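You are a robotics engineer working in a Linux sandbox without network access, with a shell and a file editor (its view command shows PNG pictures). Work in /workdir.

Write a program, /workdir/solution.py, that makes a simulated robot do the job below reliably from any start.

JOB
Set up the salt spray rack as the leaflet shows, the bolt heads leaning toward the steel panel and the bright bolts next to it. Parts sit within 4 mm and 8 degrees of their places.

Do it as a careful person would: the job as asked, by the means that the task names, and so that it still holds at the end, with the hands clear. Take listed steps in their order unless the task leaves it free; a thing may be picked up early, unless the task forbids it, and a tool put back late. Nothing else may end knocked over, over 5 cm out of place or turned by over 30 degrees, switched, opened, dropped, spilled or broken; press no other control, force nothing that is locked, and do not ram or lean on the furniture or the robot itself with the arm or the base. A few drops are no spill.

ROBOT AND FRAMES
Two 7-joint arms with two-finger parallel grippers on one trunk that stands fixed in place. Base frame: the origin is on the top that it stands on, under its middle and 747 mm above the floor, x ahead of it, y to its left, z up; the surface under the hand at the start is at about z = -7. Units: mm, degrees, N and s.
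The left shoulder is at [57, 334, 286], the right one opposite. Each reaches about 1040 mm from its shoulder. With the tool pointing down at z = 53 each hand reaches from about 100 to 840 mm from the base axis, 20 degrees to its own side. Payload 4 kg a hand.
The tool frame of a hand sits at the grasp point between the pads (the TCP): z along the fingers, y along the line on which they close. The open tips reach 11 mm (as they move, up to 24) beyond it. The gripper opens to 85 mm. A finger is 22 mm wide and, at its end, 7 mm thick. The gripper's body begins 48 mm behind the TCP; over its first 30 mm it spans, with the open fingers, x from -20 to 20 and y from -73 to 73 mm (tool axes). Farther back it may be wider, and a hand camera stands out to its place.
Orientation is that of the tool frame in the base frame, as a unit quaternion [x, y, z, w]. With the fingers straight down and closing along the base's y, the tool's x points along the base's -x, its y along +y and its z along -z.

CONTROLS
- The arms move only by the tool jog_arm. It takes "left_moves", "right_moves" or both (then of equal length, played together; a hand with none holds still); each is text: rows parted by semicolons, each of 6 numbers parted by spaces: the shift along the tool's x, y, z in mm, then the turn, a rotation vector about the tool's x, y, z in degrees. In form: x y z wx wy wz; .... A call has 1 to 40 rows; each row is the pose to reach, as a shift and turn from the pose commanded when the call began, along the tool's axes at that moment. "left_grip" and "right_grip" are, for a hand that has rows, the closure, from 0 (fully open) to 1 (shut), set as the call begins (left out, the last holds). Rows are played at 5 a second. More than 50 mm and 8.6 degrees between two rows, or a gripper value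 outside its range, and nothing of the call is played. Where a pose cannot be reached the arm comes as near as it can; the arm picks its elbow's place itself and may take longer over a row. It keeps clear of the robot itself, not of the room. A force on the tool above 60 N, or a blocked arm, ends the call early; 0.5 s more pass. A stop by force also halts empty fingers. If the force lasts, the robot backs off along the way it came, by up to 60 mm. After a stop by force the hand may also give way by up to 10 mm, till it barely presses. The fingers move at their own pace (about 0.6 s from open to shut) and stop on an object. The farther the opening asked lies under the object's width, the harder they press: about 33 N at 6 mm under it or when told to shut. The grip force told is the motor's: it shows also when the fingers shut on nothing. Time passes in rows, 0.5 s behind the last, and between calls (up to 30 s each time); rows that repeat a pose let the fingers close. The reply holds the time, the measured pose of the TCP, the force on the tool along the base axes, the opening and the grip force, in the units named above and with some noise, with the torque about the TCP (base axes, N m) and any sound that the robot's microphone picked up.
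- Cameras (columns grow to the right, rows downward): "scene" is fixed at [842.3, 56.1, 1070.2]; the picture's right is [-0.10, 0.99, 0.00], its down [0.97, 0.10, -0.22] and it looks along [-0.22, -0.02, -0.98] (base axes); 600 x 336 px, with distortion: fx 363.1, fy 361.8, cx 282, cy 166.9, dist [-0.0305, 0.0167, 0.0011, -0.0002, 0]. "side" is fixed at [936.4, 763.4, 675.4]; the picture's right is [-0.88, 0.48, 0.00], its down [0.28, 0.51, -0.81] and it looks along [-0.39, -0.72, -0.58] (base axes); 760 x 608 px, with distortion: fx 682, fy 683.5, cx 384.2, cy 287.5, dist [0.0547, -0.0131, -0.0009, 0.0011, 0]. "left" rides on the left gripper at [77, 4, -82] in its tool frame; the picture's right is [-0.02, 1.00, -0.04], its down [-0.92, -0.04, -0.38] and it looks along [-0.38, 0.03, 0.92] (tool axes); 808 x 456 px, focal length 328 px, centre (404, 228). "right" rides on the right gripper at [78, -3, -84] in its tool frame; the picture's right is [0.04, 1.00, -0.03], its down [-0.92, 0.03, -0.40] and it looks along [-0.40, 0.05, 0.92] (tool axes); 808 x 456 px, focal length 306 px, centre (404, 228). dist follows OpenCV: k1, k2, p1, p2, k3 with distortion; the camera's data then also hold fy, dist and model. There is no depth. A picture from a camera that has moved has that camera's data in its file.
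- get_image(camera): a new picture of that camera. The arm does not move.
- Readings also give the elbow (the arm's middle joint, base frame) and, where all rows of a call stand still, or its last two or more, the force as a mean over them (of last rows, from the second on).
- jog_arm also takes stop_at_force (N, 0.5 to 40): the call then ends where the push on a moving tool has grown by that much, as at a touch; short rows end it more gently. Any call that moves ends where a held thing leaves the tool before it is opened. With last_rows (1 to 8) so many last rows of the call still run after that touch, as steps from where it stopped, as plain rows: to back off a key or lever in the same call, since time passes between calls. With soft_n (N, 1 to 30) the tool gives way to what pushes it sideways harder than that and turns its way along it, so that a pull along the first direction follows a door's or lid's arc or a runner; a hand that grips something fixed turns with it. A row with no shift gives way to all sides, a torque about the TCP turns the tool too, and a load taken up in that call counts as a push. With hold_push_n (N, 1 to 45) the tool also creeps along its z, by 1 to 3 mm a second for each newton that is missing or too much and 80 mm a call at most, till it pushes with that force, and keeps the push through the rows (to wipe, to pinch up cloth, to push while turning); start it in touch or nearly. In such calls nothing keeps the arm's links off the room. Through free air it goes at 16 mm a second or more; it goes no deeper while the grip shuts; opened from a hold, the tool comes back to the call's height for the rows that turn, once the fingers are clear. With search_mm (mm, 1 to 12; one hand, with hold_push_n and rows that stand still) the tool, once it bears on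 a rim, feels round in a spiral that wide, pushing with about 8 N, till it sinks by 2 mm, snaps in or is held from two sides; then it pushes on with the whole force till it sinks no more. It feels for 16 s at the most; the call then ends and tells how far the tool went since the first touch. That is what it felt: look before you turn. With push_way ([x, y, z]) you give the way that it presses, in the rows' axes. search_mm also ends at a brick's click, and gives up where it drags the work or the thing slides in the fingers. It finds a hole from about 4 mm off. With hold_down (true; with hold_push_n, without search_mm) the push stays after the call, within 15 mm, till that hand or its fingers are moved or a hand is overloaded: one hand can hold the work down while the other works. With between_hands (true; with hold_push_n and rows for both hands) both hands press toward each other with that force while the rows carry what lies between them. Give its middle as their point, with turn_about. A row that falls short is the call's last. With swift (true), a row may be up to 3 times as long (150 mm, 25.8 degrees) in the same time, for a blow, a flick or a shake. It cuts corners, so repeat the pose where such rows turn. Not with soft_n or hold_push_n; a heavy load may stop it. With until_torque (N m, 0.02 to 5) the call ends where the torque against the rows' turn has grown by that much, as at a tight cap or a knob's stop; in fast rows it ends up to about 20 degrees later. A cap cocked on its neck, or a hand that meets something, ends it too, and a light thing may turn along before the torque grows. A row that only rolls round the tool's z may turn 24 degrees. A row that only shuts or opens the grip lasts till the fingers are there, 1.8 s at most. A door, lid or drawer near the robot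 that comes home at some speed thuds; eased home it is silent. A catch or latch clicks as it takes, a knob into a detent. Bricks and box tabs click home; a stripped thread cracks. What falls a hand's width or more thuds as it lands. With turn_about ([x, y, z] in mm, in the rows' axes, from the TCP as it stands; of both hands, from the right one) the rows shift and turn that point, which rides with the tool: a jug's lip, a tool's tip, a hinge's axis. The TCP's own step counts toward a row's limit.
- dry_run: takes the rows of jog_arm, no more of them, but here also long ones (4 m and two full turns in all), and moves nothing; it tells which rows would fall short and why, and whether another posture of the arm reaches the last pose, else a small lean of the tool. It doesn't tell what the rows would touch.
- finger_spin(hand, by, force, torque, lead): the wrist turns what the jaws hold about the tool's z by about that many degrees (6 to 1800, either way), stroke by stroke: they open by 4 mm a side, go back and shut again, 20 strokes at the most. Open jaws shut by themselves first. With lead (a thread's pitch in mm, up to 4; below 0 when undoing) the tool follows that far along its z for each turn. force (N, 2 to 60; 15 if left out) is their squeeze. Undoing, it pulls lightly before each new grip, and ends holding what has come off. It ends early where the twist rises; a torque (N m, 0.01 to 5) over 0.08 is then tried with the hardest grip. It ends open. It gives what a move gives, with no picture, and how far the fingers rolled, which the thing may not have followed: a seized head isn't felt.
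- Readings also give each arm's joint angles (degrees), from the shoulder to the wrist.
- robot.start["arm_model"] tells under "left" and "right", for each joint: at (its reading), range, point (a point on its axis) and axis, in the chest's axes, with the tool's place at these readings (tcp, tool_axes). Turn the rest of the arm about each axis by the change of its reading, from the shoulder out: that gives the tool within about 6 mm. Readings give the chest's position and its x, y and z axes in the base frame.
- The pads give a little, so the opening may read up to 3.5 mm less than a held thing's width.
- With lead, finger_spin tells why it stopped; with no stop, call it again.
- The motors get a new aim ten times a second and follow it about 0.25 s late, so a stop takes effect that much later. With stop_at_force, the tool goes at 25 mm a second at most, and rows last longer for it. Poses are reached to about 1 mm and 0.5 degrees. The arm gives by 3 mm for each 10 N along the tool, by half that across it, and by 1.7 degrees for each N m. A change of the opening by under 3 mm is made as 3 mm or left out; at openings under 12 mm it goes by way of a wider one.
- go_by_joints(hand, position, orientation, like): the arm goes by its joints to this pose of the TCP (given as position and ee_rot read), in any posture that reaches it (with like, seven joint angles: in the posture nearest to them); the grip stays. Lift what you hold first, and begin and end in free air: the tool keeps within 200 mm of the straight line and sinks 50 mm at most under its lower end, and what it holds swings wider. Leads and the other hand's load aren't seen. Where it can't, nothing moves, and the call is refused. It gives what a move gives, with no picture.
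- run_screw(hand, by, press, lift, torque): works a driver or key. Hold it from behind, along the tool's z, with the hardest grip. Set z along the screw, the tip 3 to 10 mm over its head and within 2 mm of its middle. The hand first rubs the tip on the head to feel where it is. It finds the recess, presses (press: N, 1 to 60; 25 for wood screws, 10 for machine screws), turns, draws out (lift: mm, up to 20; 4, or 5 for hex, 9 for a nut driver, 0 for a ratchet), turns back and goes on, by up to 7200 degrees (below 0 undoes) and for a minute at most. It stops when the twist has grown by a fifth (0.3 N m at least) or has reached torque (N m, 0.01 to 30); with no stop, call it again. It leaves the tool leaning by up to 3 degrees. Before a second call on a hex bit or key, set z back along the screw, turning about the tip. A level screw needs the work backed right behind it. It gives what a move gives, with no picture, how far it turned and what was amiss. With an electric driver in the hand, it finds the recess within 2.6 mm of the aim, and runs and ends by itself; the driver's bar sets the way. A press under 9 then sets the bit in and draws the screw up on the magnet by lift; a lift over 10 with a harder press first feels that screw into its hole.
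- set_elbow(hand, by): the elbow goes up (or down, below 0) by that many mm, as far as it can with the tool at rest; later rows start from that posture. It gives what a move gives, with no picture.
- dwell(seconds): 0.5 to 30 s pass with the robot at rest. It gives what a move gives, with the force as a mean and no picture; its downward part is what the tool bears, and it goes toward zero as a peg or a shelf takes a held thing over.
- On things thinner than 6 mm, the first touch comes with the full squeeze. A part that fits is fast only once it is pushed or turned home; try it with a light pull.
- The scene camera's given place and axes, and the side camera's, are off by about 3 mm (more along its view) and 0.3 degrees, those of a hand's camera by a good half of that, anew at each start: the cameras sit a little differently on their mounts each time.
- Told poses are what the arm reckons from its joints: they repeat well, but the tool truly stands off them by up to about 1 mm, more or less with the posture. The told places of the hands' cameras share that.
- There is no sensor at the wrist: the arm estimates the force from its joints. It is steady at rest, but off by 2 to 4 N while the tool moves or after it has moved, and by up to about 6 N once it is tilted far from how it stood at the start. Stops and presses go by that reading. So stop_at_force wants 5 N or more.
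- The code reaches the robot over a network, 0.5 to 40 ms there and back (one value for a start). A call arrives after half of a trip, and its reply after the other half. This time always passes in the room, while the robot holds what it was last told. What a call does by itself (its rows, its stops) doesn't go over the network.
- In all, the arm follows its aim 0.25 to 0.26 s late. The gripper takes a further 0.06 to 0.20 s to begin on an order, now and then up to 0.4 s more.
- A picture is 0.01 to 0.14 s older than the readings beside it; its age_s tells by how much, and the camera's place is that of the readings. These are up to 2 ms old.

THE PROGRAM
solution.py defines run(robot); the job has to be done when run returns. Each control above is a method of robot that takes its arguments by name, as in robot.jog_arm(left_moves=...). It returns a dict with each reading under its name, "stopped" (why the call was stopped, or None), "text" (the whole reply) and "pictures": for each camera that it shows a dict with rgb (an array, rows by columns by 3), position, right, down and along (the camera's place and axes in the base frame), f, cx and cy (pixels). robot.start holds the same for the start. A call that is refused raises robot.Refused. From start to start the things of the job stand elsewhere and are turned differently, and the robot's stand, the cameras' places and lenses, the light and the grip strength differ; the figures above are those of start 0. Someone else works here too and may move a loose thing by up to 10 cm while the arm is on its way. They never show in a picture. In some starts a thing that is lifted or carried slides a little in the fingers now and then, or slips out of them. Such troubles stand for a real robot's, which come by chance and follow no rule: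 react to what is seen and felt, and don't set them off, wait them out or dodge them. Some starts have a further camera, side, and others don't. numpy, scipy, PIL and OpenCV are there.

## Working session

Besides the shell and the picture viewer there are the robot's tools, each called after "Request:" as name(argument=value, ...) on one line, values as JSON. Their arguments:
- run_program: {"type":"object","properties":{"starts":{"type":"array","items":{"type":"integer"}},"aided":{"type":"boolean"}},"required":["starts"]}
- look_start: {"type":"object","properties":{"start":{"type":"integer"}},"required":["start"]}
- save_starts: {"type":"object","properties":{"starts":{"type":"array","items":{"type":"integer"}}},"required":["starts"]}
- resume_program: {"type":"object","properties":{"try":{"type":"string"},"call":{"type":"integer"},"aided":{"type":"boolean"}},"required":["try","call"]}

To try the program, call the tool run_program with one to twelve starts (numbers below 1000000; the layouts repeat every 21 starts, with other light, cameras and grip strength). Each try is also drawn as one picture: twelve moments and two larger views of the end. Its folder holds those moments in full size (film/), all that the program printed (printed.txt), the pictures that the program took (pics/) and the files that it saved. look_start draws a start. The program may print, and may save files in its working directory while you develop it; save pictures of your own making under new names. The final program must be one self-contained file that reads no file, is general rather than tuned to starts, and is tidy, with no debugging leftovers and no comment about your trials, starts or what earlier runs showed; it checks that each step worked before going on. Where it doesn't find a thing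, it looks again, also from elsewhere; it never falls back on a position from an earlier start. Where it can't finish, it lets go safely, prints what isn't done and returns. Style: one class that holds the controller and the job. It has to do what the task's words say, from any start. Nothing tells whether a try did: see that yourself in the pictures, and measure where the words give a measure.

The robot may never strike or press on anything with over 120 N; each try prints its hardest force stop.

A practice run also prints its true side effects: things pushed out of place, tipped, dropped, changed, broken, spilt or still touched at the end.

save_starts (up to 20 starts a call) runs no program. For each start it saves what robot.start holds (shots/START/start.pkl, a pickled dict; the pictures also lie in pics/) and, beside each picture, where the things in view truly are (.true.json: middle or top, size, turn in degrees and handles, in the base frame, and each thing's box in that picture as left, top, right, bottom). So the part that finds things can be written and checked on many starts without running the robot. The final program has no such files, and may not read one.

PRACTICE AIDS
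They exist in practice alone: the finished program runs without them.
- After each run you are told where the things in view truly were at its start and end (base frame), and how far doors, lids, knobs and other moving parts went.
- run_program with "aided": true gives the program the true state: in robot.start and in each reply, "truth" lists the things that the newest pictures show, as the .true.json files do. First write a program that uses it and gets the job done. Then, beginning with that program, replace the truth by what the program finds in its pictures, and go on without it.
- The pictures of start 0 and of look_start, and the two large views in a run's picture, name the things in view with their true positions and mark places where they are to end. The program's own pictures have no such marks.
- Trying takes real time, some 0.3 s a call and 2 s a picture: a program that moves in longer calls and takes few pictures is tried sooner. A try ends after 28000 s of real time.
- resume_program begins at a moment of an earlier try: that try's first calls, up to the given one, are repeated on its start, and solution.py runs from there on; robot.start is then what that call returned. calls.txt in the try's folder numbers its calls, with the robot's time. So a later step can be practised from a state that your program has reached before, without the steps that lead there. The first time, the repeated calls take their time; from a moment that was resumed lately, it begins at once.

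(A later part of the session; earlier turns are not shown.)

```bash
cd /workdir && cat src/e_kinds.py src/f_detect.py src/g_arm.py
```

```text
# ---------------------------------------------------------------- what each kind of part is like

STEPS = {"plate": (1, -1), "bar": (-1, 1), "black bolt": (1, 0, -1), "bright bolt": (1, 0, -1), "panel": (0,),
         "tube": (1, -1), "funnel": (1, -1)}
UPRIGHT = [np.eye(4)]
ACROSS = turn(z=90) @ FINGERS_DOWN


def spins(step):
    return [turn(z=yaw) for yaw in range(0, 360, step)]


def lying(*tilts, span=360, step=10):
    return [turn(z=yaw) @ tilt for tilt in tilts for yaw in range(0, span, step)]


def probes(colour, starts, ends, pitch):
    return [(colour, point) for point in lines(np.array(starts, float), np.array(ends, float), pitch).edges[:, :3]]


def resting(kind, rest):
    """A part turned as given, lying on the plane z = 0 with its middle over the origin."""
    return shift(*-apply(rest, kind.middle)[:2], -apply(rest, kind.shape.corners)[:, 2].min()) @ rest


def part_kinds(scale):
    """The kinds of parts at the kit's size.

    probes: points inside the part, with the colour seen there; homes: its holders on the mat;
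    rests: the ways that it may be found standing or lying; lays: the ways that it may be set down;
    alike: poses that colours can't tell apart; twins: turns that leave it the same;
    entry: how deep it goes into its seat; drop: how far above its seat it may be let go;
    mirrors: faces whose colour tells nothing;
    wobble: how much it may shift and turn in the fingers, in the tool's axes.
    """
    def at(x=0.0, y=0.0, z=0.0):
        return shift(x * scale, y * scale, z * scale)

    def grasps(spot, width, depths, pitches, cost=0.0, heel=0.0, plays=(12.0, 6.0)):
        """Tool poses with the tips a depth past a spot, pitched either way about the line on which they close."""
        tip = fingertip(width * scale)
        return [Record(tool=spot @ turn(y=pitch) @ shift(heel * np.sign(pitch), 0, depth - tip), width=width * scale,
                       plays=plays, cost=cost + min(abs(pitch) / 45, 1.3) ** 2 + 0.4 * rank)
                for pitch in sorted({*pitches, *(-pitch for pitch in pitches)}) for rank, depth in enumerate(depths)]

    def kind(name, shape, points, close_up=None, entry=0.0, **traits):
        shape = finish(shape, scale, pitch=8, mirror=name == "bright bolt")
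        usual = dict(homes=[], lays=[], alike=UPRIGHT, twins=UPRIGHT, grasps=[], mirrors=[],
                     wobble=(4, 0.6, 4, 1.5, 7, 1))
        return Record(name=name, shape=shape, close_up=finish(close_up, scale) if close_up else shape,
                      probes=[(colour, point * scale) for colour, point in points], entry=entry * scale,
                      middle=(shape.low.min(axis=0) + shape.high.max(axis=0)) / 2, top=shape.high[:, 2].max() * Z,
                      **{**usual, **traits})

    slope, slants = turn(y=SLOPE), (0, 15, 30, 45)
    leaflet = kind(
        "leaflet", moved(leaflet_shape(), np.eye(4), 1 / scale),
        probes("white", *[[(x, y, 132 - 1.37 * x) for x in (85, 40, -20)] for y in (-225, 225)], 50),
        rests=[turn(z=yaw) for yaw in range(-16, 17, 2)])
    plate = kind(
        "plate", plate_shape(), probes("white", *[[(x, 0, z) for z in (20, 45, 68)] for x in (-60, 60)], 24),
        homes=[at(-5, y, 3) for y in (215, -215)], rests=lying(turn(x=90)) + lying(np.eye(4), span=180),
        lays=lying(turn(x=90), step=45), twins=spins(180), entry=14, drop=1,
        grasps=grasps(at(z=78) @ FINGERS_DOWN, 12, [14], slants)
        + grasps(at(z=85) @ ACROSS, 45, [4], (40, 55), 2, -9.5, plays=[5.0])
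        + grasps(at(z=85) @ ACROSS, 45, [4], [90], 2, plays=[5.0]))
    bar = kind(
        "bar", bar_shape(), probes("orange", [(0, -105, 0)], [(0, 105, 0)], 15),
        rests=lying(inverse(slope), span=180), lays=lying(inverse(slope), step=45), twins=[np.eye(4), turn(y=180)],
        alike=[slip @ slope @ spin @ inverse(slope) for spin in spins(180)
               for slip in (np.eye(4), at(y=48), at(y=-48), turn(y=25), turn(y=-25), turn(y=90))],
        entry=16, drop=2, wobble=(4, 0.8, 4, 5, 7, 1),
        grasps=[grasp for roll, width in ((0, 32), (10, 34), (20, 35), (-10, 34), (-20, 35), (-30, 35), (-38, 34))
                for spot in [turn(y=SLOPE + roll) @ spin @ ACROSS for spin in spins(180)]
                for grasp in grasps(spot, width, [8, 5, 2], (0, 10, 25), (roll / 25) ** 2)])
    bolts = [kind(
        name, bolt_shape(), probes(colour, [(0, 0, 0), (0, 0, 44)], [(0, 0, 44), (0, 0, 52)], 5),
        homes=[at(145.1, y + hole, 3) for y in (320, -320) for hole in (-42.3, 0, 42.3)],
        rests=UPRIGHT + lying(turn(y=86)), lays=lying(turn(y=86), step=45), twins=spins(60), entry=45, drop=16,
        alike=[flip @ spin for flip in (np.eye(4), at(z=52.6) @ turn(y=180)) for spin in spins(20)[:3]],
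        mirrors=[finish(cone(10.5, 52.6, 10.5, 53.6), scale)],
        grasps=grasps(at(z=48.7) @ ACROSS, 18, [3.5], slants + (60,))
        + grasps(at(z=48.7) @ FINGERS_DOWN, 20.6, [5], (35, 50, 65, 86), 1, -7)
        + [grasp for z, roll in product((30, 12), (ACROSS, FINGERS_DOWN))
           for grasp in grasps(at(z=z) @ roll, 11.5, [4], (61, 86, 111), 2, plays=(12.0, 5.0))])
        for name, colour in (("black bolt", "dark"), ("bright bolt", "shiny"))]
    panel = kind(
        "panel", panel_shape(), probes("white", *[[(0, y, z) for y in (-18, 18)] for z in (0, 80)], 16),
        homes=[at(*apply(PANEL_STAND, 6.4 * Z)) @ inverse(slope)], rests=lying(turn(y=90), span=180), twins=spins(180),
        entry=13.5, drop=1, grasps=grasps(at(z=70) @ ACROSS, 1.5, [12], slants))
    tube = kind(
        "tube", tube_shape(), probes("shiny", level(polygon(9, 3), 0), level(polygon(9, 3), 100), 16),
        homes=[at(75, y) for y in (275, -275)], rests=UPRIGHT + lying(turn(y=90), span=180),
        lays=UPRIGHT + lying(turn(y=90), step=45), twins=spins(15), entry=14, drop=2,
        grasps=grasps(at(z=84) @ ACROSS, 30, [10, 5], slants + (60, 75))
        + grasps(at(z=50) @ ACROSS, 30, [8, 4], (75, 90, 105, 120), 1))
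    funnel = kind(
        "funnel", funnel_shape(), probes("red", [(0, 0, 2)], [(0, 0, 28)], 5)
        + probes("white", level(polygon(6, 6), 45), level(polygon(48, 6), 110), 35), hollow_funnel_shape(),
        homes=[at(0, y, 4.4) for y in (350, -350)], rests=UPRIGHT + lying(turn(y=70), turn(y=35)),
        lays=UPRIGHT + lying(turn(y=70), step=45), twins=spins(15), entry=15, drop=3, wobble=(4, 2, 4, 4, 7, 8),
        grasps=grasps(at(y=46.4, z=101.7) @ turn(x=-30.7) @ FINGERS_DOWN, 8, [17], (0, 20, 35), plays=[14.0])
        + grasps(at(z=20) @ ACROSS, 33.6, [7], (70, 85, 100), 2))
    return {each.name: each for each in (leaflet, plate, panel, funnel, bar, tube, *bolts)}


# ---------------------------------------------------------------- finding parts

FAIR_MATCH, SURE_MATCH = 0.38, 0.5
SHAKES = 24


def tint(rgb):
    """Redness, blueness and lightness on a log scale."""
    red, green, blue = np.moveaxis(np.log(rgb + 4), -1, 0)
    return np.stack([red - green, blue - green, green], -1)


def has_colour(view, rgb, colour):
    """How much pixels have a colour, measured against the grey of the base; white and shiny things are just pale."""
    red, blue, light = np.moveaxis(tint(rgb) - view.grey, -1, 0)
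    pale = [(0.1 - np.abs(red + 0.02)) / 0.06, (0.15 - np.abs(blue + 0.05)) / 0.08, (light + 0.9) / 0.3]
    tests = {"white": pale, "shiny": pale,
             "dark": [(-0.8 - light - np.abs(red)) / 0.3],
             "orange": [(red - 0.36) / 0.1, (-0.35 - blue) / 0.2],
             "red": [(red - 0.5) / 0.15, (blue + 0.5) / 0.2]}
    return np.clip(np.min(tests[colour], axis=0) + 0.5, 0, 1).astype(np.float32)


def colour_match(kind, pose, views, others):
    """One if enough of a part's unhidden probes show the right colour; a clear tube needs fewest."""
    enough = 0.2 if kind.name == "tube" else 0.5
    points, votes = apply(pose, [point for _, point in kind.probes]), [0.8 * enough] * 2
    others = others + [(face, pose) for face in kind.mirrors]
    for view in views:
        pixels = project(view, points)
        seen = (sample(view.clear, pixels) > 0) & ~hidden(points, view.pose[:3, 3], others)
        rgb = sample(view.rgb, pixels[seen])
        votes += list(np.max([has_colour(view, rgb, colour) for colour in dict(kind.probes)], axis=0))
    return min(np.mean(votes) / enough, 1)


def unexplained(view, known):
    """A view in which the edges of known bodies don't count; it lists those of them that are plainly seen."""
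    points, directions = visible_edges(view, known)
    _, offsets, strength = edge_offsets(view, points, directions, 2)
    strokes = np.stack([project(view, points + reach * directions) for reach in (-3, 3)], axis=1)
    clear = cv2.polylines(view.clear.copy(), list(np.round(strokes * 16).astype(np.int32)), False, 0, 2, shift=4)
    return Record(**{**vars(view), "clear": clear, "plain": points[(strength > 6) & (np.abs(offsets) < 0.8)]})


def colour_evidence(views, kind, base, things):
    """A function that tells how well the views agree that points have a colour which no known body explains."""
    maps = {}
    for k, view in enumerate(views):
        on_base, on_things = silhouette(view, base, 1), silhouette(view, things, 1)
        for colour in dict(kind.probes):
            seen, weight = has_colour(view, view.rgb, colour), view.clear * (1.0 if view.camera in HANDS else 0.4)
            if colour == "shiny":
                glints = np.hypot(*map(length, view.slopes)) * cv2.erode(view.clear, np.ones((3, 3)))
                busy = cv2.GaussianBlur(np.clip(glints / (view.faint + 4) - 0.5, 0, 1), (0, 0), 1.5) * 1.5
                seen = seen * np.where(on_base | on_things, np.minimum(busy, 1), 1)
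            elif colour == "white":
                seen = seen * np.where(on_base, np.clip((tint(view.rgb) - view.grey)[..., 2] / 0.2 - 0.5, 0, 1), 1)
            weight = weight * np.where(on_things, {"white": 0, "shiny": 0.3}.get(colour, 0.5 * seen), 1)
            maps[k, colour] = np.dstack([seen * weight, weight]).astype(np.float32)

    def evidence(colour, points):
        total = sum(sample(maps[k, colour], project(view, points)) for k, view in enumerate(views))
        return (total[..., 0] + 0.1) / (total[..., 1] + 0.5)
    return evidence


def likely_poses(kind, evidence, bench, kit):
    """Poses, the likeliest first, in which a part could rest on a grid of bench points."""
    pitch, layers = length(bench[1, 0, :2] - bench[0, 0, :2]), {}
    rests = [resting(kind, rest) for rest in kind.rests]
    scores = np.zeros((len(rests), *bench.shape[:2]), np.float32)
    for score, rest in zip(scores, rests):
        for colour, point in kind.probes:
            i, j, k = np.round(apply(rest, point) / (pitch, pitch, 6)).astype(int)
            if (colour, k) not in layers:
                layers[colour, k] = evidence(colour, bench + 6 * k * Z)
            score += np.roll(layers[colour, k], (-i, -j), axis=(0, 1)) / len(kind.probes)
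    peaks = []
    for tilt in {round(rest[2, 2], 2) for rest in rests}:
        members = [k for k, rest in enumerate(rests) if round(rest[2, 2], 2) == tilt]
        best = scores[members].max(axis=0)
        best -= 0.6 * cv2.GaussianBlur(best, (0, 0), 30 / pitch)
        for i, j in np.argwhere((best > 0.12) & (best == cv2.dilate(best, np.ones((7, 7))))):
            rest = rests[members[scores[members, i, j].argmax()]]
            peaks.append((best[i, j], placed(kit, bench[i, j]) @ rest))
    return [pose for _, pose in sorted(peaks, key=lambda peak: -peak[0])]


def best_views(kind, pose, views, others, count=6):
    points = apply(pose, [point for _, point in kind.probes])

    def worth(view):
        seen = (sample(view.clear, project(view, points)) > 0) & ~hidden(points, view.pose[:3, 3], others)
        return seen.mean() * view.focal / length(points.mean(axis=0) - view.pose[:3, 3])
    return sorted(views, key=worth, reverse=True)[:count]


def fit_loose(kind, pose, views, others, shakes=0):
    """Fits a part that lies about at a pose: in its look-alike poses, then from random poses round the best."""
    def fit_from(start, reaches, shake=(0,) * 6):
        pivot = shift(*apply(start, kind.middle))
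        found = fit([(kind.shape, start)], pivot, (6, 6, 4, 7, 7, 8), views, others, reaches, shake)
        covered = sum(hidden(view.plain, view.pose[:3, 3], [(kind.shape, found.pose)], -1).sum() for view in views)
        found.quality = found.hits.sum() / (found.counts.sum() + 2 * covered + 25)
        found.quality *= colour_match(kind, found.pose, views, others)
        return found

    def best_of(tries):
        return max(tries, key=lambda each: each.quality)

    views, chance = best_views(kind, pose, views, others), np.random.default_rng(0)
    best = best_of(fit_from(pose @ alike, (9, 7, 5, 3)) for alike in kind.alike)
    for count in range(shakes):
        shake = chance.normal(size=6) * (7, 7, 4, 10, 10, 12) * chance.uniform(0.3, 1.5)
        best = best_of([best, fit_from(best.pose @ kind.alike[count % len(kind.alike)], (10, 8, 5, 3, 2), shake)])
    return fit_from(best.pose, (4, 3, 2, 2))


def openness(pose, scale, view):
    """Positive if a tube's top is shaded from side to side like the inside of a wall; a closed end is even."""
    x, y, _ = apply(inverse(pose), view.pose[:3, 3])
    face = pose @ turn(z=np.degrees(np.arctan2(y, x)))
    chords = np.array([[(share * np.sqrt(12.6 ** 2 - side ** 2), side, 99.6) for share in np.linspace(-0.8, 0.6, 11)]
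                       for side in range(-12, 13)])
    light = np.median(np.log(sample(view.rgb, project(view, apply(face, scale * chords))) + 4).mean(axis=2), axis=1)
    return np.minimum(np.abs(light - np.median(light)), 0.1).mean() - 0.04


def apart(kind, a, b):
    """How far, at most, a point of a part lies from itself in another pose."""
    return length(apply(a, kind.shape.corners) - apply(b, kind.shape.corners)).max()


def fit_held(kind, pose, pads, views, others):
    """Fits a part that is pinched between the pads; the farther it has slid, the better it has to match."""
    # A single camera can hardly tell a slide along its line of sight.
    sight = unit(apply(pose, kind.middle) - views[0].pose[:3, 3]) @ pads[:3, :3]
    locked = np.r_[6 * sight, 0, 0, 0] * (len(views) == 1)

    def fit_from(slide, slack, reaches):
        found = fit([(kind.close_up, pose)], pads, slack, views, others, reaches, slide, locked)
        found.slid = apart(kind, pose, found.pose)
        found.merit = found.match - 0.04 * np.sqrt(found.slid)
        return found

    best = fit_from(np.zeros(6), (0.6, 0.4, 0.6, 0.5, 1, 0.5), (4, 3, 2, 2))
    slides = [(x, 0, z, 0, pitch, 0) for x in (0, -6, 6) for z in (0, -7, 7) for pitch in (0, -11, 11)]
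    slides += [sign * size * row for size in (1.5, 3) for row in np.diag(kind.wobble)[3:] for sign in (1, -1)]
    slides += [(0, 0, 0, 0, pitch, 0) for pitch in (-50, -35, 35, 50)]
    for slide in sorted(slides, key=length):
        found = fit_from(slide, kind.wobble, (14, 10, 7, 5, 3, 2, 2))
        if found.merit > best.merit and found.hits.sum() > best.hits.sum() + 3:
            best = found
        if best.match > 0.68:
            break
    return best


# ---------------------------------------------------------------- the arms' reach and paths

UPPER_ARM, FOREARM, WRIST_TO_TCP = 421.0, 314.5, 309.5
ROW_SHIFT, ROW_TURN = 42.0, 8.0
LOOK_BACK, LOOK_CLOSE = 70.0, 30.0
PARKED_JOINTS = [-30.0, 9.0, 0.0, 93.0, 0.0, 79.0, 110.0]


def shoulder(hand):
    return np.array([57.0, 334.0 * SIDE[hand], 286.0])


def parking(hand):
    return tool_pose([380, 520 * SIDE[hand], 330], np.zeros(3), 100 * SIDE[hand])


def posture(hand, tool):
    """The arm with its elbow up: the span from shoulder to wrist, and the wrist's bend and roll."""
    wrist = tool[:3, 3] - WRIST_TO_TCP * tool[:3, 2]
    span, way = length(wrist - shoulder(hand)), unit(wrist - shoulder(hand))
    along = np.clip((UPPER_ARM ** 2 - FOREARM ** 2 + span ** 2) / (2 * span), 0, UPPER_ARM - 0.1)
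    elbow = shoulder(hand) + along * way + np.sqrt(UPPER_ARM ** 2 - along ** 2) * unit(Z - way * way[2])
    x, y, z = unit(wrist - elbow) @ tool[:3, :3]
    return Record(span=span, bend=np.degrees(np.arccos(z)), roll=SIDE[hand] * np.degrees(np.arctan2(-y, x)),
                  elbow=elbow, wrist=wrist)


def arm_body(hand, tool):
    """The upper arm and the forearm as a body in the base frame."""
    arm = posture(hand, tool)
    limbs = [moved(cone(55, -30, 55, length(end - arm.elbow) + 30), shift(*arm.elbow) @ turn(*swing(Z, end - arm.elbow)))
             for end in (shoulder(hand), arm.wrist)]
    return finish(union(*limbs)), np.eye(4)


def joint_loads(hand, tool):
    """How near the elbow, the wrist's bend and its roll are to their ends: zero if far, one if there."""
    arm = posture(hand, tool)
    return np.maximum([max((arm.span - 660) / 68, (360 - arm.span) / 95),
                       max((arm.bend - 96) / 17, (40 - arm.bend) / 22), (abs(arm.roll) - 110) / 48], 0)


def strain(hand, tool):
    loads = joint_loads(hand, tool)
    return np.sum(loads ** 2) if loads.max() <= 1 else np.inf


def eased(hand, tool, limit=0.85):
    """The pose with its lean changed as little as the arm needs to reach it."""
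    outward = (tool[:3, 3] - shoulder(hand)) * (1, 1, 0)
    relief = swing(tool[:3, 2], unit(outward) * np.clip((length(outward) - 480) / 300, -0.4, 1.2) - Z)
    poses = [placed(turn(*share * relief) @ tool, tool[:3, 3]) for share in np.linspace(0, 1, 16)]
    return min(poses, key=lambda pose: max(*joint_loads(hand, pose)[:2], limit))


def line(start, goal, pace=ROW_SHIFT):
    """Poses along a straight move."""
    step = to_step(inverse(start) @ goal)
    count = int(max(length(step[:3]) / pace, length(step[3:]) / ROW_TURN)) + 1
    return [start @ to_pose(step * k / count) for k in range(1, count + 1)]


def lines_through(start, poses, pace=ROW_SHIFT):
    return [pose for a, b in zip([start] + poses, poses) for pose in line(a, b, pace)]


def sweep(hand, start, goal, roll):
    """Poses along a move that swings round the shoulder and turns the wrist, now at roll, the way that it can go."""
    (lean0, yaw0), (lean1, yaw1) = lean_and_yaw(start), lean_and_yaw(goal)
    ends = [complex(*(pose[:2, 3] - shoulder(hand)[:2])) for pose in (start, goal)]
    bearing = np.angle(ends[1] / ends[0])
    wanted = np.degrees(bearing) - SIDE[hand] * (posture(hand, goal).roll - roll)
    spin = yaw1 - yaw0 + 360 * np.round((wanted - yaw1 + yaw0) / 360)
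    rise, stretch = goal[2, 3] - start[2, 3], abs(ends[1]) - abs(ends[0])
    way = length([bearing * max(abs(ends[0]), abs(ends[1])), stretch, rise])
    count = int(max(way / ROW_SHIFT, (abs(spin) + length(lean1 - lean0)) / ROW_TURN)) + 1
    path = []
    for t in np.arange(1, count + 1) / count:
        spot = (abs(ends[0]) + t * stretch) * np.exp(1j * (np.angle(ends[0]) + t * bearing))
        position = np.r_[shoulder(hand)[:2] + (spot.real, spot.imag), start[2, 3] + t * rise]
        path.append(tool_pose(position, lean0 + t * (lean1 - lean0), yaw0 + t * spin))
    return path


def room(hand, tools, width, bodies, limit):
    """The least clearance, up to a limit, that the gripper and the forearm have at any of the poses."""
    shape = gripper(round(width))
    points = np.vstack([apply(tool, shape.skin) for tool in tools])
    gaps = distances(points, bodies, limit + 20) - np.tile(shape.margin, len(tools))
    arms = [posture(hand, tool) for tool in tools]
    forearm = np.vstack([np.linspace(arm.wrist, arm.elbow, 8) for arm in arms])
    return min(gaps.min(), distances(forearm, bodies, limit + 75).min() - 75, limit)


def clears(hand, tools, bodies, gap):
    """Whether the open hand keeps a gap to bodies at all the poses."""
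    return room(hand, tools, FULL_WIDTH, bodies, gap) >= gap


def effort(hand, tool):
    """The arm's strain at a grasp and on the way there and away."""
    if tool[2, 2] > -0.2 or strain(hand, tool) == np.inf:
        return np.inf
    return max(strain(hand, pose) for pose in (tool, tool @ shift(z=-LOOK_CLOSE), shift(z=35) @ tool))


def finger_room(hand, tool, width, play, bodies):
    """The clearance at a grasp, with the fingers opened by the play and shut, and on the way there and away."""
    gap = room(hand, [tool], width + play, bodies, 8)
    if gap > 0:
        gap = min(gap, room(hand, [tool, shift(z=30) @ tool, shift(z=60) @ tool], width, bodies, 8),
                  room(hand, [tool @ shift(z=-back) for back in (20, 45, LOOK_BACK)], width + play, bodies, 8))
    return gap


def way_out(pose):
    """A standing part leaves its place along its own axis, a lying one straight up."""
    return pose[:3, 2] if pose[2, 2] > 0.9 else Z
```

```bash
cd /workdir && cat src/h_control.py
```

```text
# ---------------------------------------------------------------- the robot at work

TOUCH = 8.0
SLIDE = 1.8
MAX_SETBACKS, MAX_KNOCKS = 8, 3


class RackBuilder:
    """Drives the arms, keeps a model of the bench up to date and puts the rack together."""

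    def __init__(self, robot):
        self.robot = robot
        self.state = dict(robot.start)
        self.aim = {hand: self.reading(hand) for hand in HANDS}
        self.aim_checks = {hand: 1 for hand in HANDS}
        self.true_to_told = {hand: np.eye(4) for hand in HANDS}
        self.fixed_cameras = [name for name in robot.start["pictures"] if name not in HANDS]
        self.brackets, self.mounts, self.greys = {}, {}, {}
        self.kit, self.scale = np.eye(4), USUAL_SCALE
        self.fixtures, self.keep_out = [], []
        self.posts = [(robot_posts(), np.eye(4))]
        self.kinds, self.parts = {}, []
        self.load, self.errand = None, []
        self.last_seen = []
        self.knocks = 0

    # ------------------------------------------------------------ moving

    def reading(self, hand):
        pose = shift(*self.state[hand + "_position"])
        pose[:3, :3] = Rotation.from_quat(self.state[hand + "_ee_rot"]).as_matrix()
        return pose

    def opening(self, hand):
        return float(np.clip(self.state[hand + "_grip_width"], 0, FULL_WIDTH))

    def roll(self, hand):
        return self.state[hand + "_joint angles"][6]

    def tool(self, hand):
        return inverse(self.true_to_told[hand]) @ self.aim[hand]

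    def jog(self, hand, goals, **options):
        """One call that moves a hand through poses as the arm tells them; true if it got there."""
        rows = [to_step(inverse(self.aim[hand]) @ goal) for goal in goals]
        options[hand + "_moves"] = "; ".join(" ".join(f"{value:.3f}" for value in row) for row in rows)
        try:
            self.state.update(self.robot.jog_arm(**options))
        except self.robot.Refused:
            return False
        miss = to_step(inverse(goals[-1]) @ self.reading(hand))
        arrived = not self.state["stopped"] and length(miss[:3]) < 5 and length(miss[3:]) < 2.5
        # Rows count from the commanded pose, which the readings give only on average and in free air.
        known = arrived and "hold_push_n" not in options
        self.aim_checks[hand] = min(self.aim_checks[hand] + 1, 6) if known else 1
        share = 0 if known and "stop_at_force" in options else 1 / self.aim_checks[hand]
        self.aim[hand] = goals[-1] @ to_pose(share * miss)
        logmove(self, hand, rows, miss, options)  #dev
        return arrived

    def play(self, hand, path, width=None, **options):
        if width is not None:
            options[hand + "_grip"] = float(np.clip(1 - width / FULL_WIDTH, 0, 1))
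        path = lines_through(self.aim[hand], [self.true_to_told[hand] @ pose for pose in path], ROW_SHIFT + 4)
        return all(self.jog(hand, path[first:first + 20], **options) for first in range(0, len(path), 20))

    def move(self, hand, goal, pace=ROW_SHIFT, **options):
        return self.play(hand, line(self.tool(hand), goal, pace) + [goal], **options)

    def set_opening(self, hand, width):
        self.play(hand, [self.tool(hand)] * 3, width)

    def holds(self, hand):
        return self.load is not None and self.load.hand == hand

    def hand_body(self, hand):
        return gripper(round(self.opening(hand))), self.tool(hand)

    def bodies(self, without=()):
        """Everything known on the bench, as shapes with their poses: first the ground, the base and the holders."""
        absent = {*map(id, without), id(self.load and self.load.part)}
        parts = [(part.kind.shape, part.pose) for part in self.parts if id(part) not in absent]
        return self.fixtures + self.posts + self.keep_out + parts

    def route(self, hand, goal, width):
        """Up, across at the lowest height that clears everything, and down."""
        start, bodies = self.tool(hand), self.bodies()
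        known = self.parts and not any(map(self.missing, STEPS)) and self.over_mat(start) and self.over_mat(goal)
        if length((goal - start)[:2, 3]) > 80 and (self.knocks or not known):
            bodies.append(blanket(100 + 80 * self.knocks))
        routes = []
        for height in np.arange(min(start[2, 3], goal[2, 3], 400), 460, 15):
            ends = [shift(z=max(height - pose[2, 3], 0)) @ pose for pose in (start, goal)]
            across = [eased(hand, pose) for pose in ends[:1] + sweep(hand, *ends, self.roll(hand))]
            fine = lines_through(across[0], across, 25)
            gap = room(hand, fine, max(width or 0, self.opening(hand)), bodies, 20)
            if self.holds(hand):
                carried = np.vstack([apply(tool @ self.load.grip, self.load.part.kind.shape.skin) for tool in fine])
                gap = min(gap, distances(carried, bodies, 20).min())
            routes.append((gap, ends, across))
            if gap >= 20:
                break
        _, ends, across = max(routes, key=lambda route: route[0])
        return [eased(hand, pose) for pose in line(start, ends[0], 25) + across[1:] + line(ends[1], goal, 25)] + [goal]

    def travel(self, hand, goal, width=None):
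        """Takes a hand to a pose, once the other is out of the way unless that one holds a part."""
        if not self.holds(OTHER[hand]):
            self.park(OTHER[hand])
        return self.reach(hand, goal, width)

    def reach(self, hand, goal, width=None):
        """Follows a route; an arm that falls short tries again from a better posture."""
        for attempt in range(3):
            if attempt == 2:
                self.unwind(hand)
            elif attempt or not self.load:
                self.raise_elbow(hand)
            if self.play(hand, self.route(hand, goal, width), width):
                return True
            if self.state["stopped"]:
                self.knocks += not self.holds(hand) or self.still_holding()
            if self.state["stopped"] or "other arm" in self.state["text"]:
                return False
        return False

    def repose(self, control, hand, **arguments):
        try:
            self.state.update(control(hand=hand, **arguments))
        except self.robot.Refused:
            return
        log('   REPOSE', hand, arguments.get('by'), to_step(inverse(self.aim[hand]) @ self.reading(hand)), self.state[hand + "_joint angles"], posture(hand, self.reading(hand)).elbow[2] - self.state[hand + "_elbow"][2])  #dev
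        self.aim[hand], self.aim_checks[hand] = self.reading(hand), 1

    def raise_elbow(self, hand):
        """The plans count on the elbow being on top, but it sinks as the wrist rolls."""
        sag = posture(hand, self.reading(hand)).elbow[2] - self.state[hand + "_elbow"][2]
        if sag > 15:
            self.repose(self.robot.set_elbow, hand, by=float(sag))

    def unwind(self, hand):
        """Frees an arm that is caught at its joints' ends by going, high up, to its parking posture."""
        if self.move(hand, eased(hand, placed(self.tool(hand), [*self.tool(hand)[:2, 3], 380])), stop_at_force=20) \
                or self.tool(hand)[2, 3] > 320:
            goal = parking(hand)
            self.repose(self.robot.go_by_joints, hand, position=goal[:3, 3].tolist(),
                        orientation=Rotation.from_matrix(goal[:3, :3]).as_quat().tolist(), like=PARKED_JOINTS)

    def park(self, hand):
        if length((self.tool(hand) - parking(hand))[:3, 3]) > 30:
            self.reach(hand, parking(hand))

    # ------------------------------------------------------------ seeing

    def take_view(self, camera, picture=None):
        view = make_view(picture or self.robot.get_image(camera=camera)["pictures"][camera])
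        if camera not in self.brackets:
            self.brackets[camera] = inverse(self.reading(camera)) @ view.pose if camera in HANDS else np.eye(4)
            self.mounts[camera], self.greys[camera] = self.brackets[camera], tint(np.full(3, 140.0))
        view.camera, view.grey, view.told = camera, self.greys[camera], view.pose @ inverse(self.brackets[camera])
        view.carrier, view.pose = view.told, view.told @ self.mounts[camera]
        hands = [self.hand_body(hand) for hand in HANDS if hand != camera and not self.holds(hand)]
        if camera in HANDS:
            hands.append((gripper(round(self.opening(camera))).fingers, view.carrier))
        view.clear[silhouette(view, hands, 3)] = 0
        view.number = self.robot.count  #dev
        return view

    def look(self, hand):
        """A picture from a hand, with the arm's small error taken out by the kit's own edges."""
        def arm_error():
            return fit(self.fixtures, view.told, [1.2] * 3 + [0.05] * 3, [view], others, (7, 5, 3, 2, 2))

        view = self.take_view(hand)
        others = self.bodies()[len(self.fixtures):] + [self.hand_body(OTHER[hand])]
        if self.load:
            others.append((self.load.part.kind.shape, self.tool(self.load.hand) @ self.load.grip))
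        found = arm_error()
        doubtful = found.counts.sum() > 150 and (found.match < 0.68 or length(found.step[:3]) > SLIDE)
        if self.parts and doubtful and self.follow_kit(view, others, found.match - 0.02):
            found = arm_error()
        self.true_to_told[hand] = found.motion
        view.carrier = inverse(found.motion) @ view.told
        view.pose = view.carrier @ self.mounts[hand]
        logview(self, view, found)  #dev
        return view

    def go_to_see(self, target, earlier=(), hands=HANDS, distance=300, side=Z):
        """Points a hand's camera at a place, from about a side but not as in earlier views; gives that hand."""
        options, bodies = [], self.bodies()
        holder = [body for hand in HANDS if self.holds(hand)
                  for body in (self.hand_body(hand), arm_body(hand, self.tool(hand)))]
        for tilt, bearing, back in product((8, 20, 32, 45, 58), range(0, 360, 30), (0, 60)):
            ray = (turn(z=bearing) @ turn(y=tilt))[:3, 2]
            eye = target + (distance + back) * ray
            novelty = min([angle(ray, view.pose[:3, 3] - target) for view in earlier], default=90)
            poor = max(38 - novelty, 0) / 10 + (angle(ray, side) / 45) ** 2 + back / 80
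            poor += 3 * hidden([target + 60 * ray], eye, bodies + holder, 5)[0]
            for hand, yaw in product(hands, range(0, 360, 30)):
                tool = turn(z=yaw) @ FINGERS_DOWN
                tool = turn(*swing(tool[:3, :3] @ GAZE, -ray)) @ tool
                tool = placed(tool, eye - tool[:3, :3] @ self.mounts[hand][:3, 3])
                way = to_step(inverse(self.tool(hand)) @ tool)
                options.append((poor + strain(hand, tool) + length(way[:3]) / 1000 + length(way[3:]) / 300, hand, tool))
        for cost, hand, tool in sorted(options, key=lambda option: option[0]):
            if cost < np.inf and clears(hand, [tool], bodies, 25) and clears(hand, [tool], holder, 60):
                if clears(hand, sweep(hand, self.tool(hand), tool, self.roll(hand))[::2], holder, 25):
                    return hand if self.travel(hand, tool, FULL_WIDTH) else None
        return None

    def views_of(self, target, count=2, hands=HANDS, **manner):
        views = []
        for _ in range(count):
            hand = self.go_to_see(target, views, hands, **manner) or self.go_to_see(target, views, **manner)
            views += [self.look(hand)] if hand else []
        return views

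    # ------------------------------------------------------------ finding the kit

    def on_kit(self, pose):
        """A pose on the nominal kit, in the base frame."""
        return self.kit @ placed(pose, pose[:3, 3] * self.scale)

    def spot(self, x, y, z=20.0):
        return self.on_kit(shift(x, y, z))[:3, 3]

    def over_mat(self, pose):
        return floor_level(*(inverse(self.kit) @ pose)[:2, 3] / self.scale) >= 0

    def place_kit(self, kit, scale):
        self.kit, self.scale = kit, scale
        self.fixtures = [(finish(shape, scale), kit) for shape in (ground_shape(), base_shape(), holders_shape())]

    def follow_kit(self, view, others, to_beat):
        """Checks whether the mat has slid, and if so moves all that stands on it along."""
        def best_around(pose):
            starts = [to_step(inverse(self.kit) @ pose @ shift(x, y)) for x, y in product((0, -7, 7), repeat=2)]
            return max((fit(self.fixtures, self.kit, (15, 15, 0.5, 0.05, 0.05, 2), [view], others,
                            (9, 7, 5, 3, 2, 2), start) for start in starts), key=lambda each: each.match)

        found = best_around(self.kit)
        if found.match < 0.45:
            found = best_around(find_mat([view] + [self.take_view(camera) for camera in self.fixed_cameras]))
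        motion = self.kit @ to_pose(found.step * (1, 1, 0, 0, 0, 1)) @ inverse(self.kit)
        log('   kit?', found.step, found.match, to_beat)  #dev
        if found.match < max(to_beat, 0.6) or length((motion @ view.told - view.told)[:3, 3]) < SLIDE:
            return False
        for rider in self.parts + self.errand:
            if self.over_mat(rider.pose):
                rider.pose = motion @ rider.pose
        self.place_kit(motion @ self.kit, self.scale)
        log('  KIT MOVED', found.step)  #dev
        return True

    def calibrate(self, views, reaches):
        """Fits the kit and the cameras to pictures; true if the kit's edges are then where they belong."""
        for hand in HANDS:
            self.mounts[hand] = fit_mount(self.brackets[hand], self.state[hand + "_grip_width"],
                                          [view for view in views if view.camera == hand])
        self.mounts.update({camera: np.eye(4) for camera in self.fixed_cameras})
        for view in views:
            view.carrier, view.pose = view.told, view.told @ self.mounts[view.camera]
        self.place_kit(*adjust(self.kit, self.scale, self.mounts, views, reaches))
        match = fit(self.fixtures, self.kit, [0.1] * 6, views, reaches=[2]).match
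        log('kit', to_step(self.kit), self.scale, match)  #dev
        return match > 0.3

    def balance_colours(self, views):
        base = np.array([self.spot(x, y, BASE_LEVEL) for x in range(-60, 80, 6) for y in range(-140, 141, 6)])
        for camera in {view.camera for view in views}:
            seen = [sample(view.rgb, pixels)[sample(view.clear, pixels) > 0]
                    for view in views if view.camera == camera for pixels in [project(view, base)]]
            if sum(map(len, seen)):
                self.greys[camera][:] = np.median(tint(np.vstack(seen)), axis=0)

    def find_kit(self):
        """Finds the kit and gives pictures of the whole bench, or none if the kit isn't seen."""
        views = [self.take_view(camera, picture) for camera, picture in self.robot.start["pictures"].items()]
        for ahead in (450, 300, 600):
            self.kit, self.scale = find_mat(views), USUAL_SCALE
            if self.calibrate(views, (14, 12, 10, 8, 6, 4, 3, 2)):
                self.keep_out = [(finish(leaflet_space()), self.kit)]
                for hand, (x, y, count) in product(HANDS, ((60, 70, 1), (170, 300, 2), (-30, 370, 2))):
                    views += self.views_of(self.spot(x, y * SIDE[hand]), count, [hand])
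                if self.calibrate(views, (8, 6, 4, 3, 2, 2)):
                    self.balance_colours(views)
                    return views
            self.keep_out = [blanket(270)]
            for hand in HANDS:
                views += self.views_of(np.array([ahead, 200 * SIDE[hand], 0]), 1, [hand], distance=450)
        return []

    # ------------------------------------------------------------ finding the parts

    def bench(self):
        """A grid of points on whatever a part could lie on."""
        x, y = np.meshgrid(np.arange(-400, 340, 4), np.arange(-660, 660, 4), indexing="ij")
        return apply(self.kit, np.dstack([x, y, floor_level(x, y)]) * self.scale)

    def is_real(self, kind, found, known):
        """Whether a fit is good enough, and lies inside nothing but a holder or a seat."""
        core = apply(found.pose, [point for _, point in kind.probes])
        held = any(length((found.pose - place)[:3, 3]) < 8 and angle(found.pose[:3, 2], place[:3, 2]) < 9
                   for place in self.places_for(kind))
        return found.quality > FAIR_MATCH and (held or np.mean(distances(core, known, 9) < -1) < 0.15)

    def places_for(self, kind):
        seats = [self.seat_pose(*seat) for seat in self.open_seats() if seat[0] == kind.name]
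        return seats + [self.kit @ home for home in kind.homes]

    def detect(self, kind, count, views):
        """Fits of up to so many parts of a kind, besides those already known."""
        known, found = self.bodies(), []
        views = [unexplained(view, known) for view in views]
        core = np.array([point for _, point in kind.probes])

        def starts():
            yield from [(place, 0) for place in self.places_for(kind)]
            poses = likely_poses(kind, colour_evidence(views, kind, known[1:2], known[2:]), self.bench(), self.kit)
            if kind.name == "leaflet":
                poses = [pose for pose in poses if length(pose[:3, 3] - self.spot(-250, 0)) < 220]
            yield from [(pose, 0) for pose in poses[:7 + 3 * count]]
            yield from [(each.pose, SHAKES) for each in sorted(tried, key=lambda each: -each.quality)[:count + 2]]

        tried = []
        for start, shakes in starts():
            result = fit_loose(kind, start, views, known, shakes)
            tried.append(result)
            if result.quality > 0.28: log('   cand', kind.name, apply(inverse(self.kit) @ result.pose, kind.middle).round(), 'tilt', round(angle(result.pose[:3, 2], Z)), result.match, result.counts.sum(), shakes, result.quality, self.is_real(kind, result, known))  #dev
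            rivals = [np.mean(distances(apply(result.pose, core), [(kind.shape, each.pose)], 9) < 3) > 0.2
                      for each in found]
            to_beat = max([each.quality for each, rival in zip(found, rivals) if rival], default=0)
            if result.quality > to_beat and self.is_real(kind, result, known):
                found = [each for each, rival in zip(found, rivals) if not rival] + [result]
            if sum(each.quality > SURE_MATCH for each in found) >= count:
                break
        return [each.pose for each in sorted(found, key=lambda each: -each.quality)[:count]]

    def missing(self, name):
        return len(STEPS.get(name, [0])) - sum(part.kind.name == name for part in self.parts)

    def find_parts(self, views):
        """Adds the missing parts that the views show, and gives those of them that lie about."""
        strays = []
        for name, kind in self.kinds.items():
            for pose in self.detect(kind, self.missing(name), views) if self.missing(name) else ():
                part = Record(kind=kind, pose=pose, seat=None, failures=[], mouth_known=False)
                self.parts.append(part)
                if name in STEPS and not self.claim_seat(part):
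                    strays.append(part)
        log('  missing', {name: self.missing(name) for name in self.kinds if self.missing(name)})  #dev
        return strays

    def confirm(self, part):
        """Takes a close look at a part that was found lying about, and gives the views."""
        kind, known = part.kind, self.bodies(without=[part])
        views = self.views_of(apply(part.pose, kind.middle), distance=200)
        if views:
            found = fit_loose(kind, part.pose, [unexplained(view, known) for view in views], known, SHAKES)
            log('   confirm', kind.name, apart(kind, part.pose, found.pose), found.match, found.counts, found.quality, 'tilt', angle(found.pose[:3, 2], Z))  #dev
            part.pose = found.pose
            if not self.is_real(kind, found, known):
                self.forget(part)
        return views

    def settled(self, kind, pose):
        """The pose put exactly on the floor or in the holder where it nearly rests, if it does."""
        local = inverse(self.kit) @ pose
        up = max((twin[:3, :3] @ rest[2, :3] for rest in kind.rests for twin in kind.twins), key=local[2, :3].dot)
        tilt, pivot = swing(local[:3, :3] @ up, Z), apply(local, kind.top if up[2] > 0.99 else kind.middle)
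        local = shift(*pivot) @ turn(*tilt) @ shift(*-pivot) @ local
        floors = [home[2, 3] for home in kind.homes if length((home - local)[:2, 3]) < 5 and up[2] > 0.99]
        floors.append(floor_level(*pivot[:2] / self.scale) * self.scale)
        rise = floors[0] - apply(local, kind.shape.corners)[:, 2].min()
        if length(tilt) < (10 if up[2] > 0.99 else 2.5) and abs(rise) < 3.5:
            return self.kit @ shift(z=rise) @ local
        return None

    def follow(self, part, views):
        """Refines a part's pose from close views; false if it isn't where it was or hasn't its colour."""
        kind, others = part.kind, self.bodies(without=[part])
        pose, slack = self.settled(kind, part.pose), (2, 2, 0.2, 0.15, 0.15, 6)
        if pose is None:
            pose, slack = part.pose, (2, 2, 1, 2, 2, 6)
        found = fit([(kind.close_up, pose)], shift(*apply(pose, kind.middle)), slack, views, others, (7, 5, 3, 2, 2))
        colour = colour_match(kind, found.pose, views, others) if len(views) > 1 else 1
        log('   follow', kind.name, found.step, found.match, found.hits, found.counts, colour, 'settled' * (slack[2] < 1))  #dev
        if found.hits[-1] < FAIR_MATCH * found.counts[-1] or found.match < FAIR_MATCH or colour < 0.5:
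            return False
        part.pose = found.pose
        return True

    def forget(self, part):
        self.parts = [each for each in self.parts if each is not part]

    def lose(self, part):
        """Forgets where a part is, and notes where to look for it."""
        log('  LOST', part.kind.name, apply(inverse(self.kit) @ part.pose, part.kind.middle).round(), part.seat, self.robot.count)  #dev
        self.forget(part)
        self.last_seen.append(apply(part.pose, part.kind.middle) * (1, 1, 0) + 40 * Z)

    def review(self, views):
        """Gives up every part that the views show clearly not to be where it was."""
        for part in [part for part in self.parts if part.kind.name in STEPS]:
            kind, others = part.kind, self.bodies(without=[part])
            middle = apply(part.pose, kind.middle)
            near = [view for view in views if length(view.pose[:3, 3] - middle) < 400]
            if near:
                found = fit([(kind.shape, part.pose)], shift(*middle), (2, 2, 1, 2, 2, 6), near, others, (4, 3, 2))
                if found.counts.sum() > 40 and found.match < 0.5: log('   review', kind.name, part.seat, found.match, found.counts)  #dev
                if found.counts.sum() > 40 and found.match < 0.27:
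                    self.lose(part)

    def search(self, spots, name=None):
        """Looks at places, one after the other, till the parts of a kind (or all) are found."""
        views, close_ups = [], []
        for spot in spots:
            fresh = self.views_of(spot)
            self.review(fresh)
            views = views[-6:] + fresh
            overviews = [self.take_view(camera) for camera in self.fixed_cameras]
            for _ in range(2 if fresh else 0):
                strays = self.find_parts(views + overviews + close_ups[-6:])
                close_ups += [view for part in strays for view in self.confirm(part)]
                if not strays:
                    break
            if not any(self.missing(each) for each in ([name] if name else STEPS)):
                break
        self.last_seen = []

    def search_bench(self, name):
        places = ((-20, 40), (190, 100), (60, 260), (190, 420), (-20, 520), (-150, 330))
        self.search([self.spot(x, y * SIDE[hand]) for hand in HANDS for x, y in places], name)

    def find_mouth(self, tube):
        """Looks into both ends of a lying tube and turns its pose so that the open one is its top."""
        flips = np.eye(4), shift(*tube.kind.top) @ turn(y=180)
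        views = [self.views_of(apply(end, tube.kind.top), 1, distance=170, side=end[:3, 2] + 0.3 * Z)
                 for end in (tube.pose @ flip for flip in flips)]
        if any(views) and self.follow(tube, sum(views, [])):
            scores = [sum(openness(tube.pose @ flip, self.scale, view) for view in seen)
                      for flip, seen in zip(flips, views)]
            log('   mouth', np.round(scores, 3))  #dev
            tube.pose, tube.mouth_known = tube.pose @ flips[np.argmax(scores)], True
        else:
            self.lose(tube)
```

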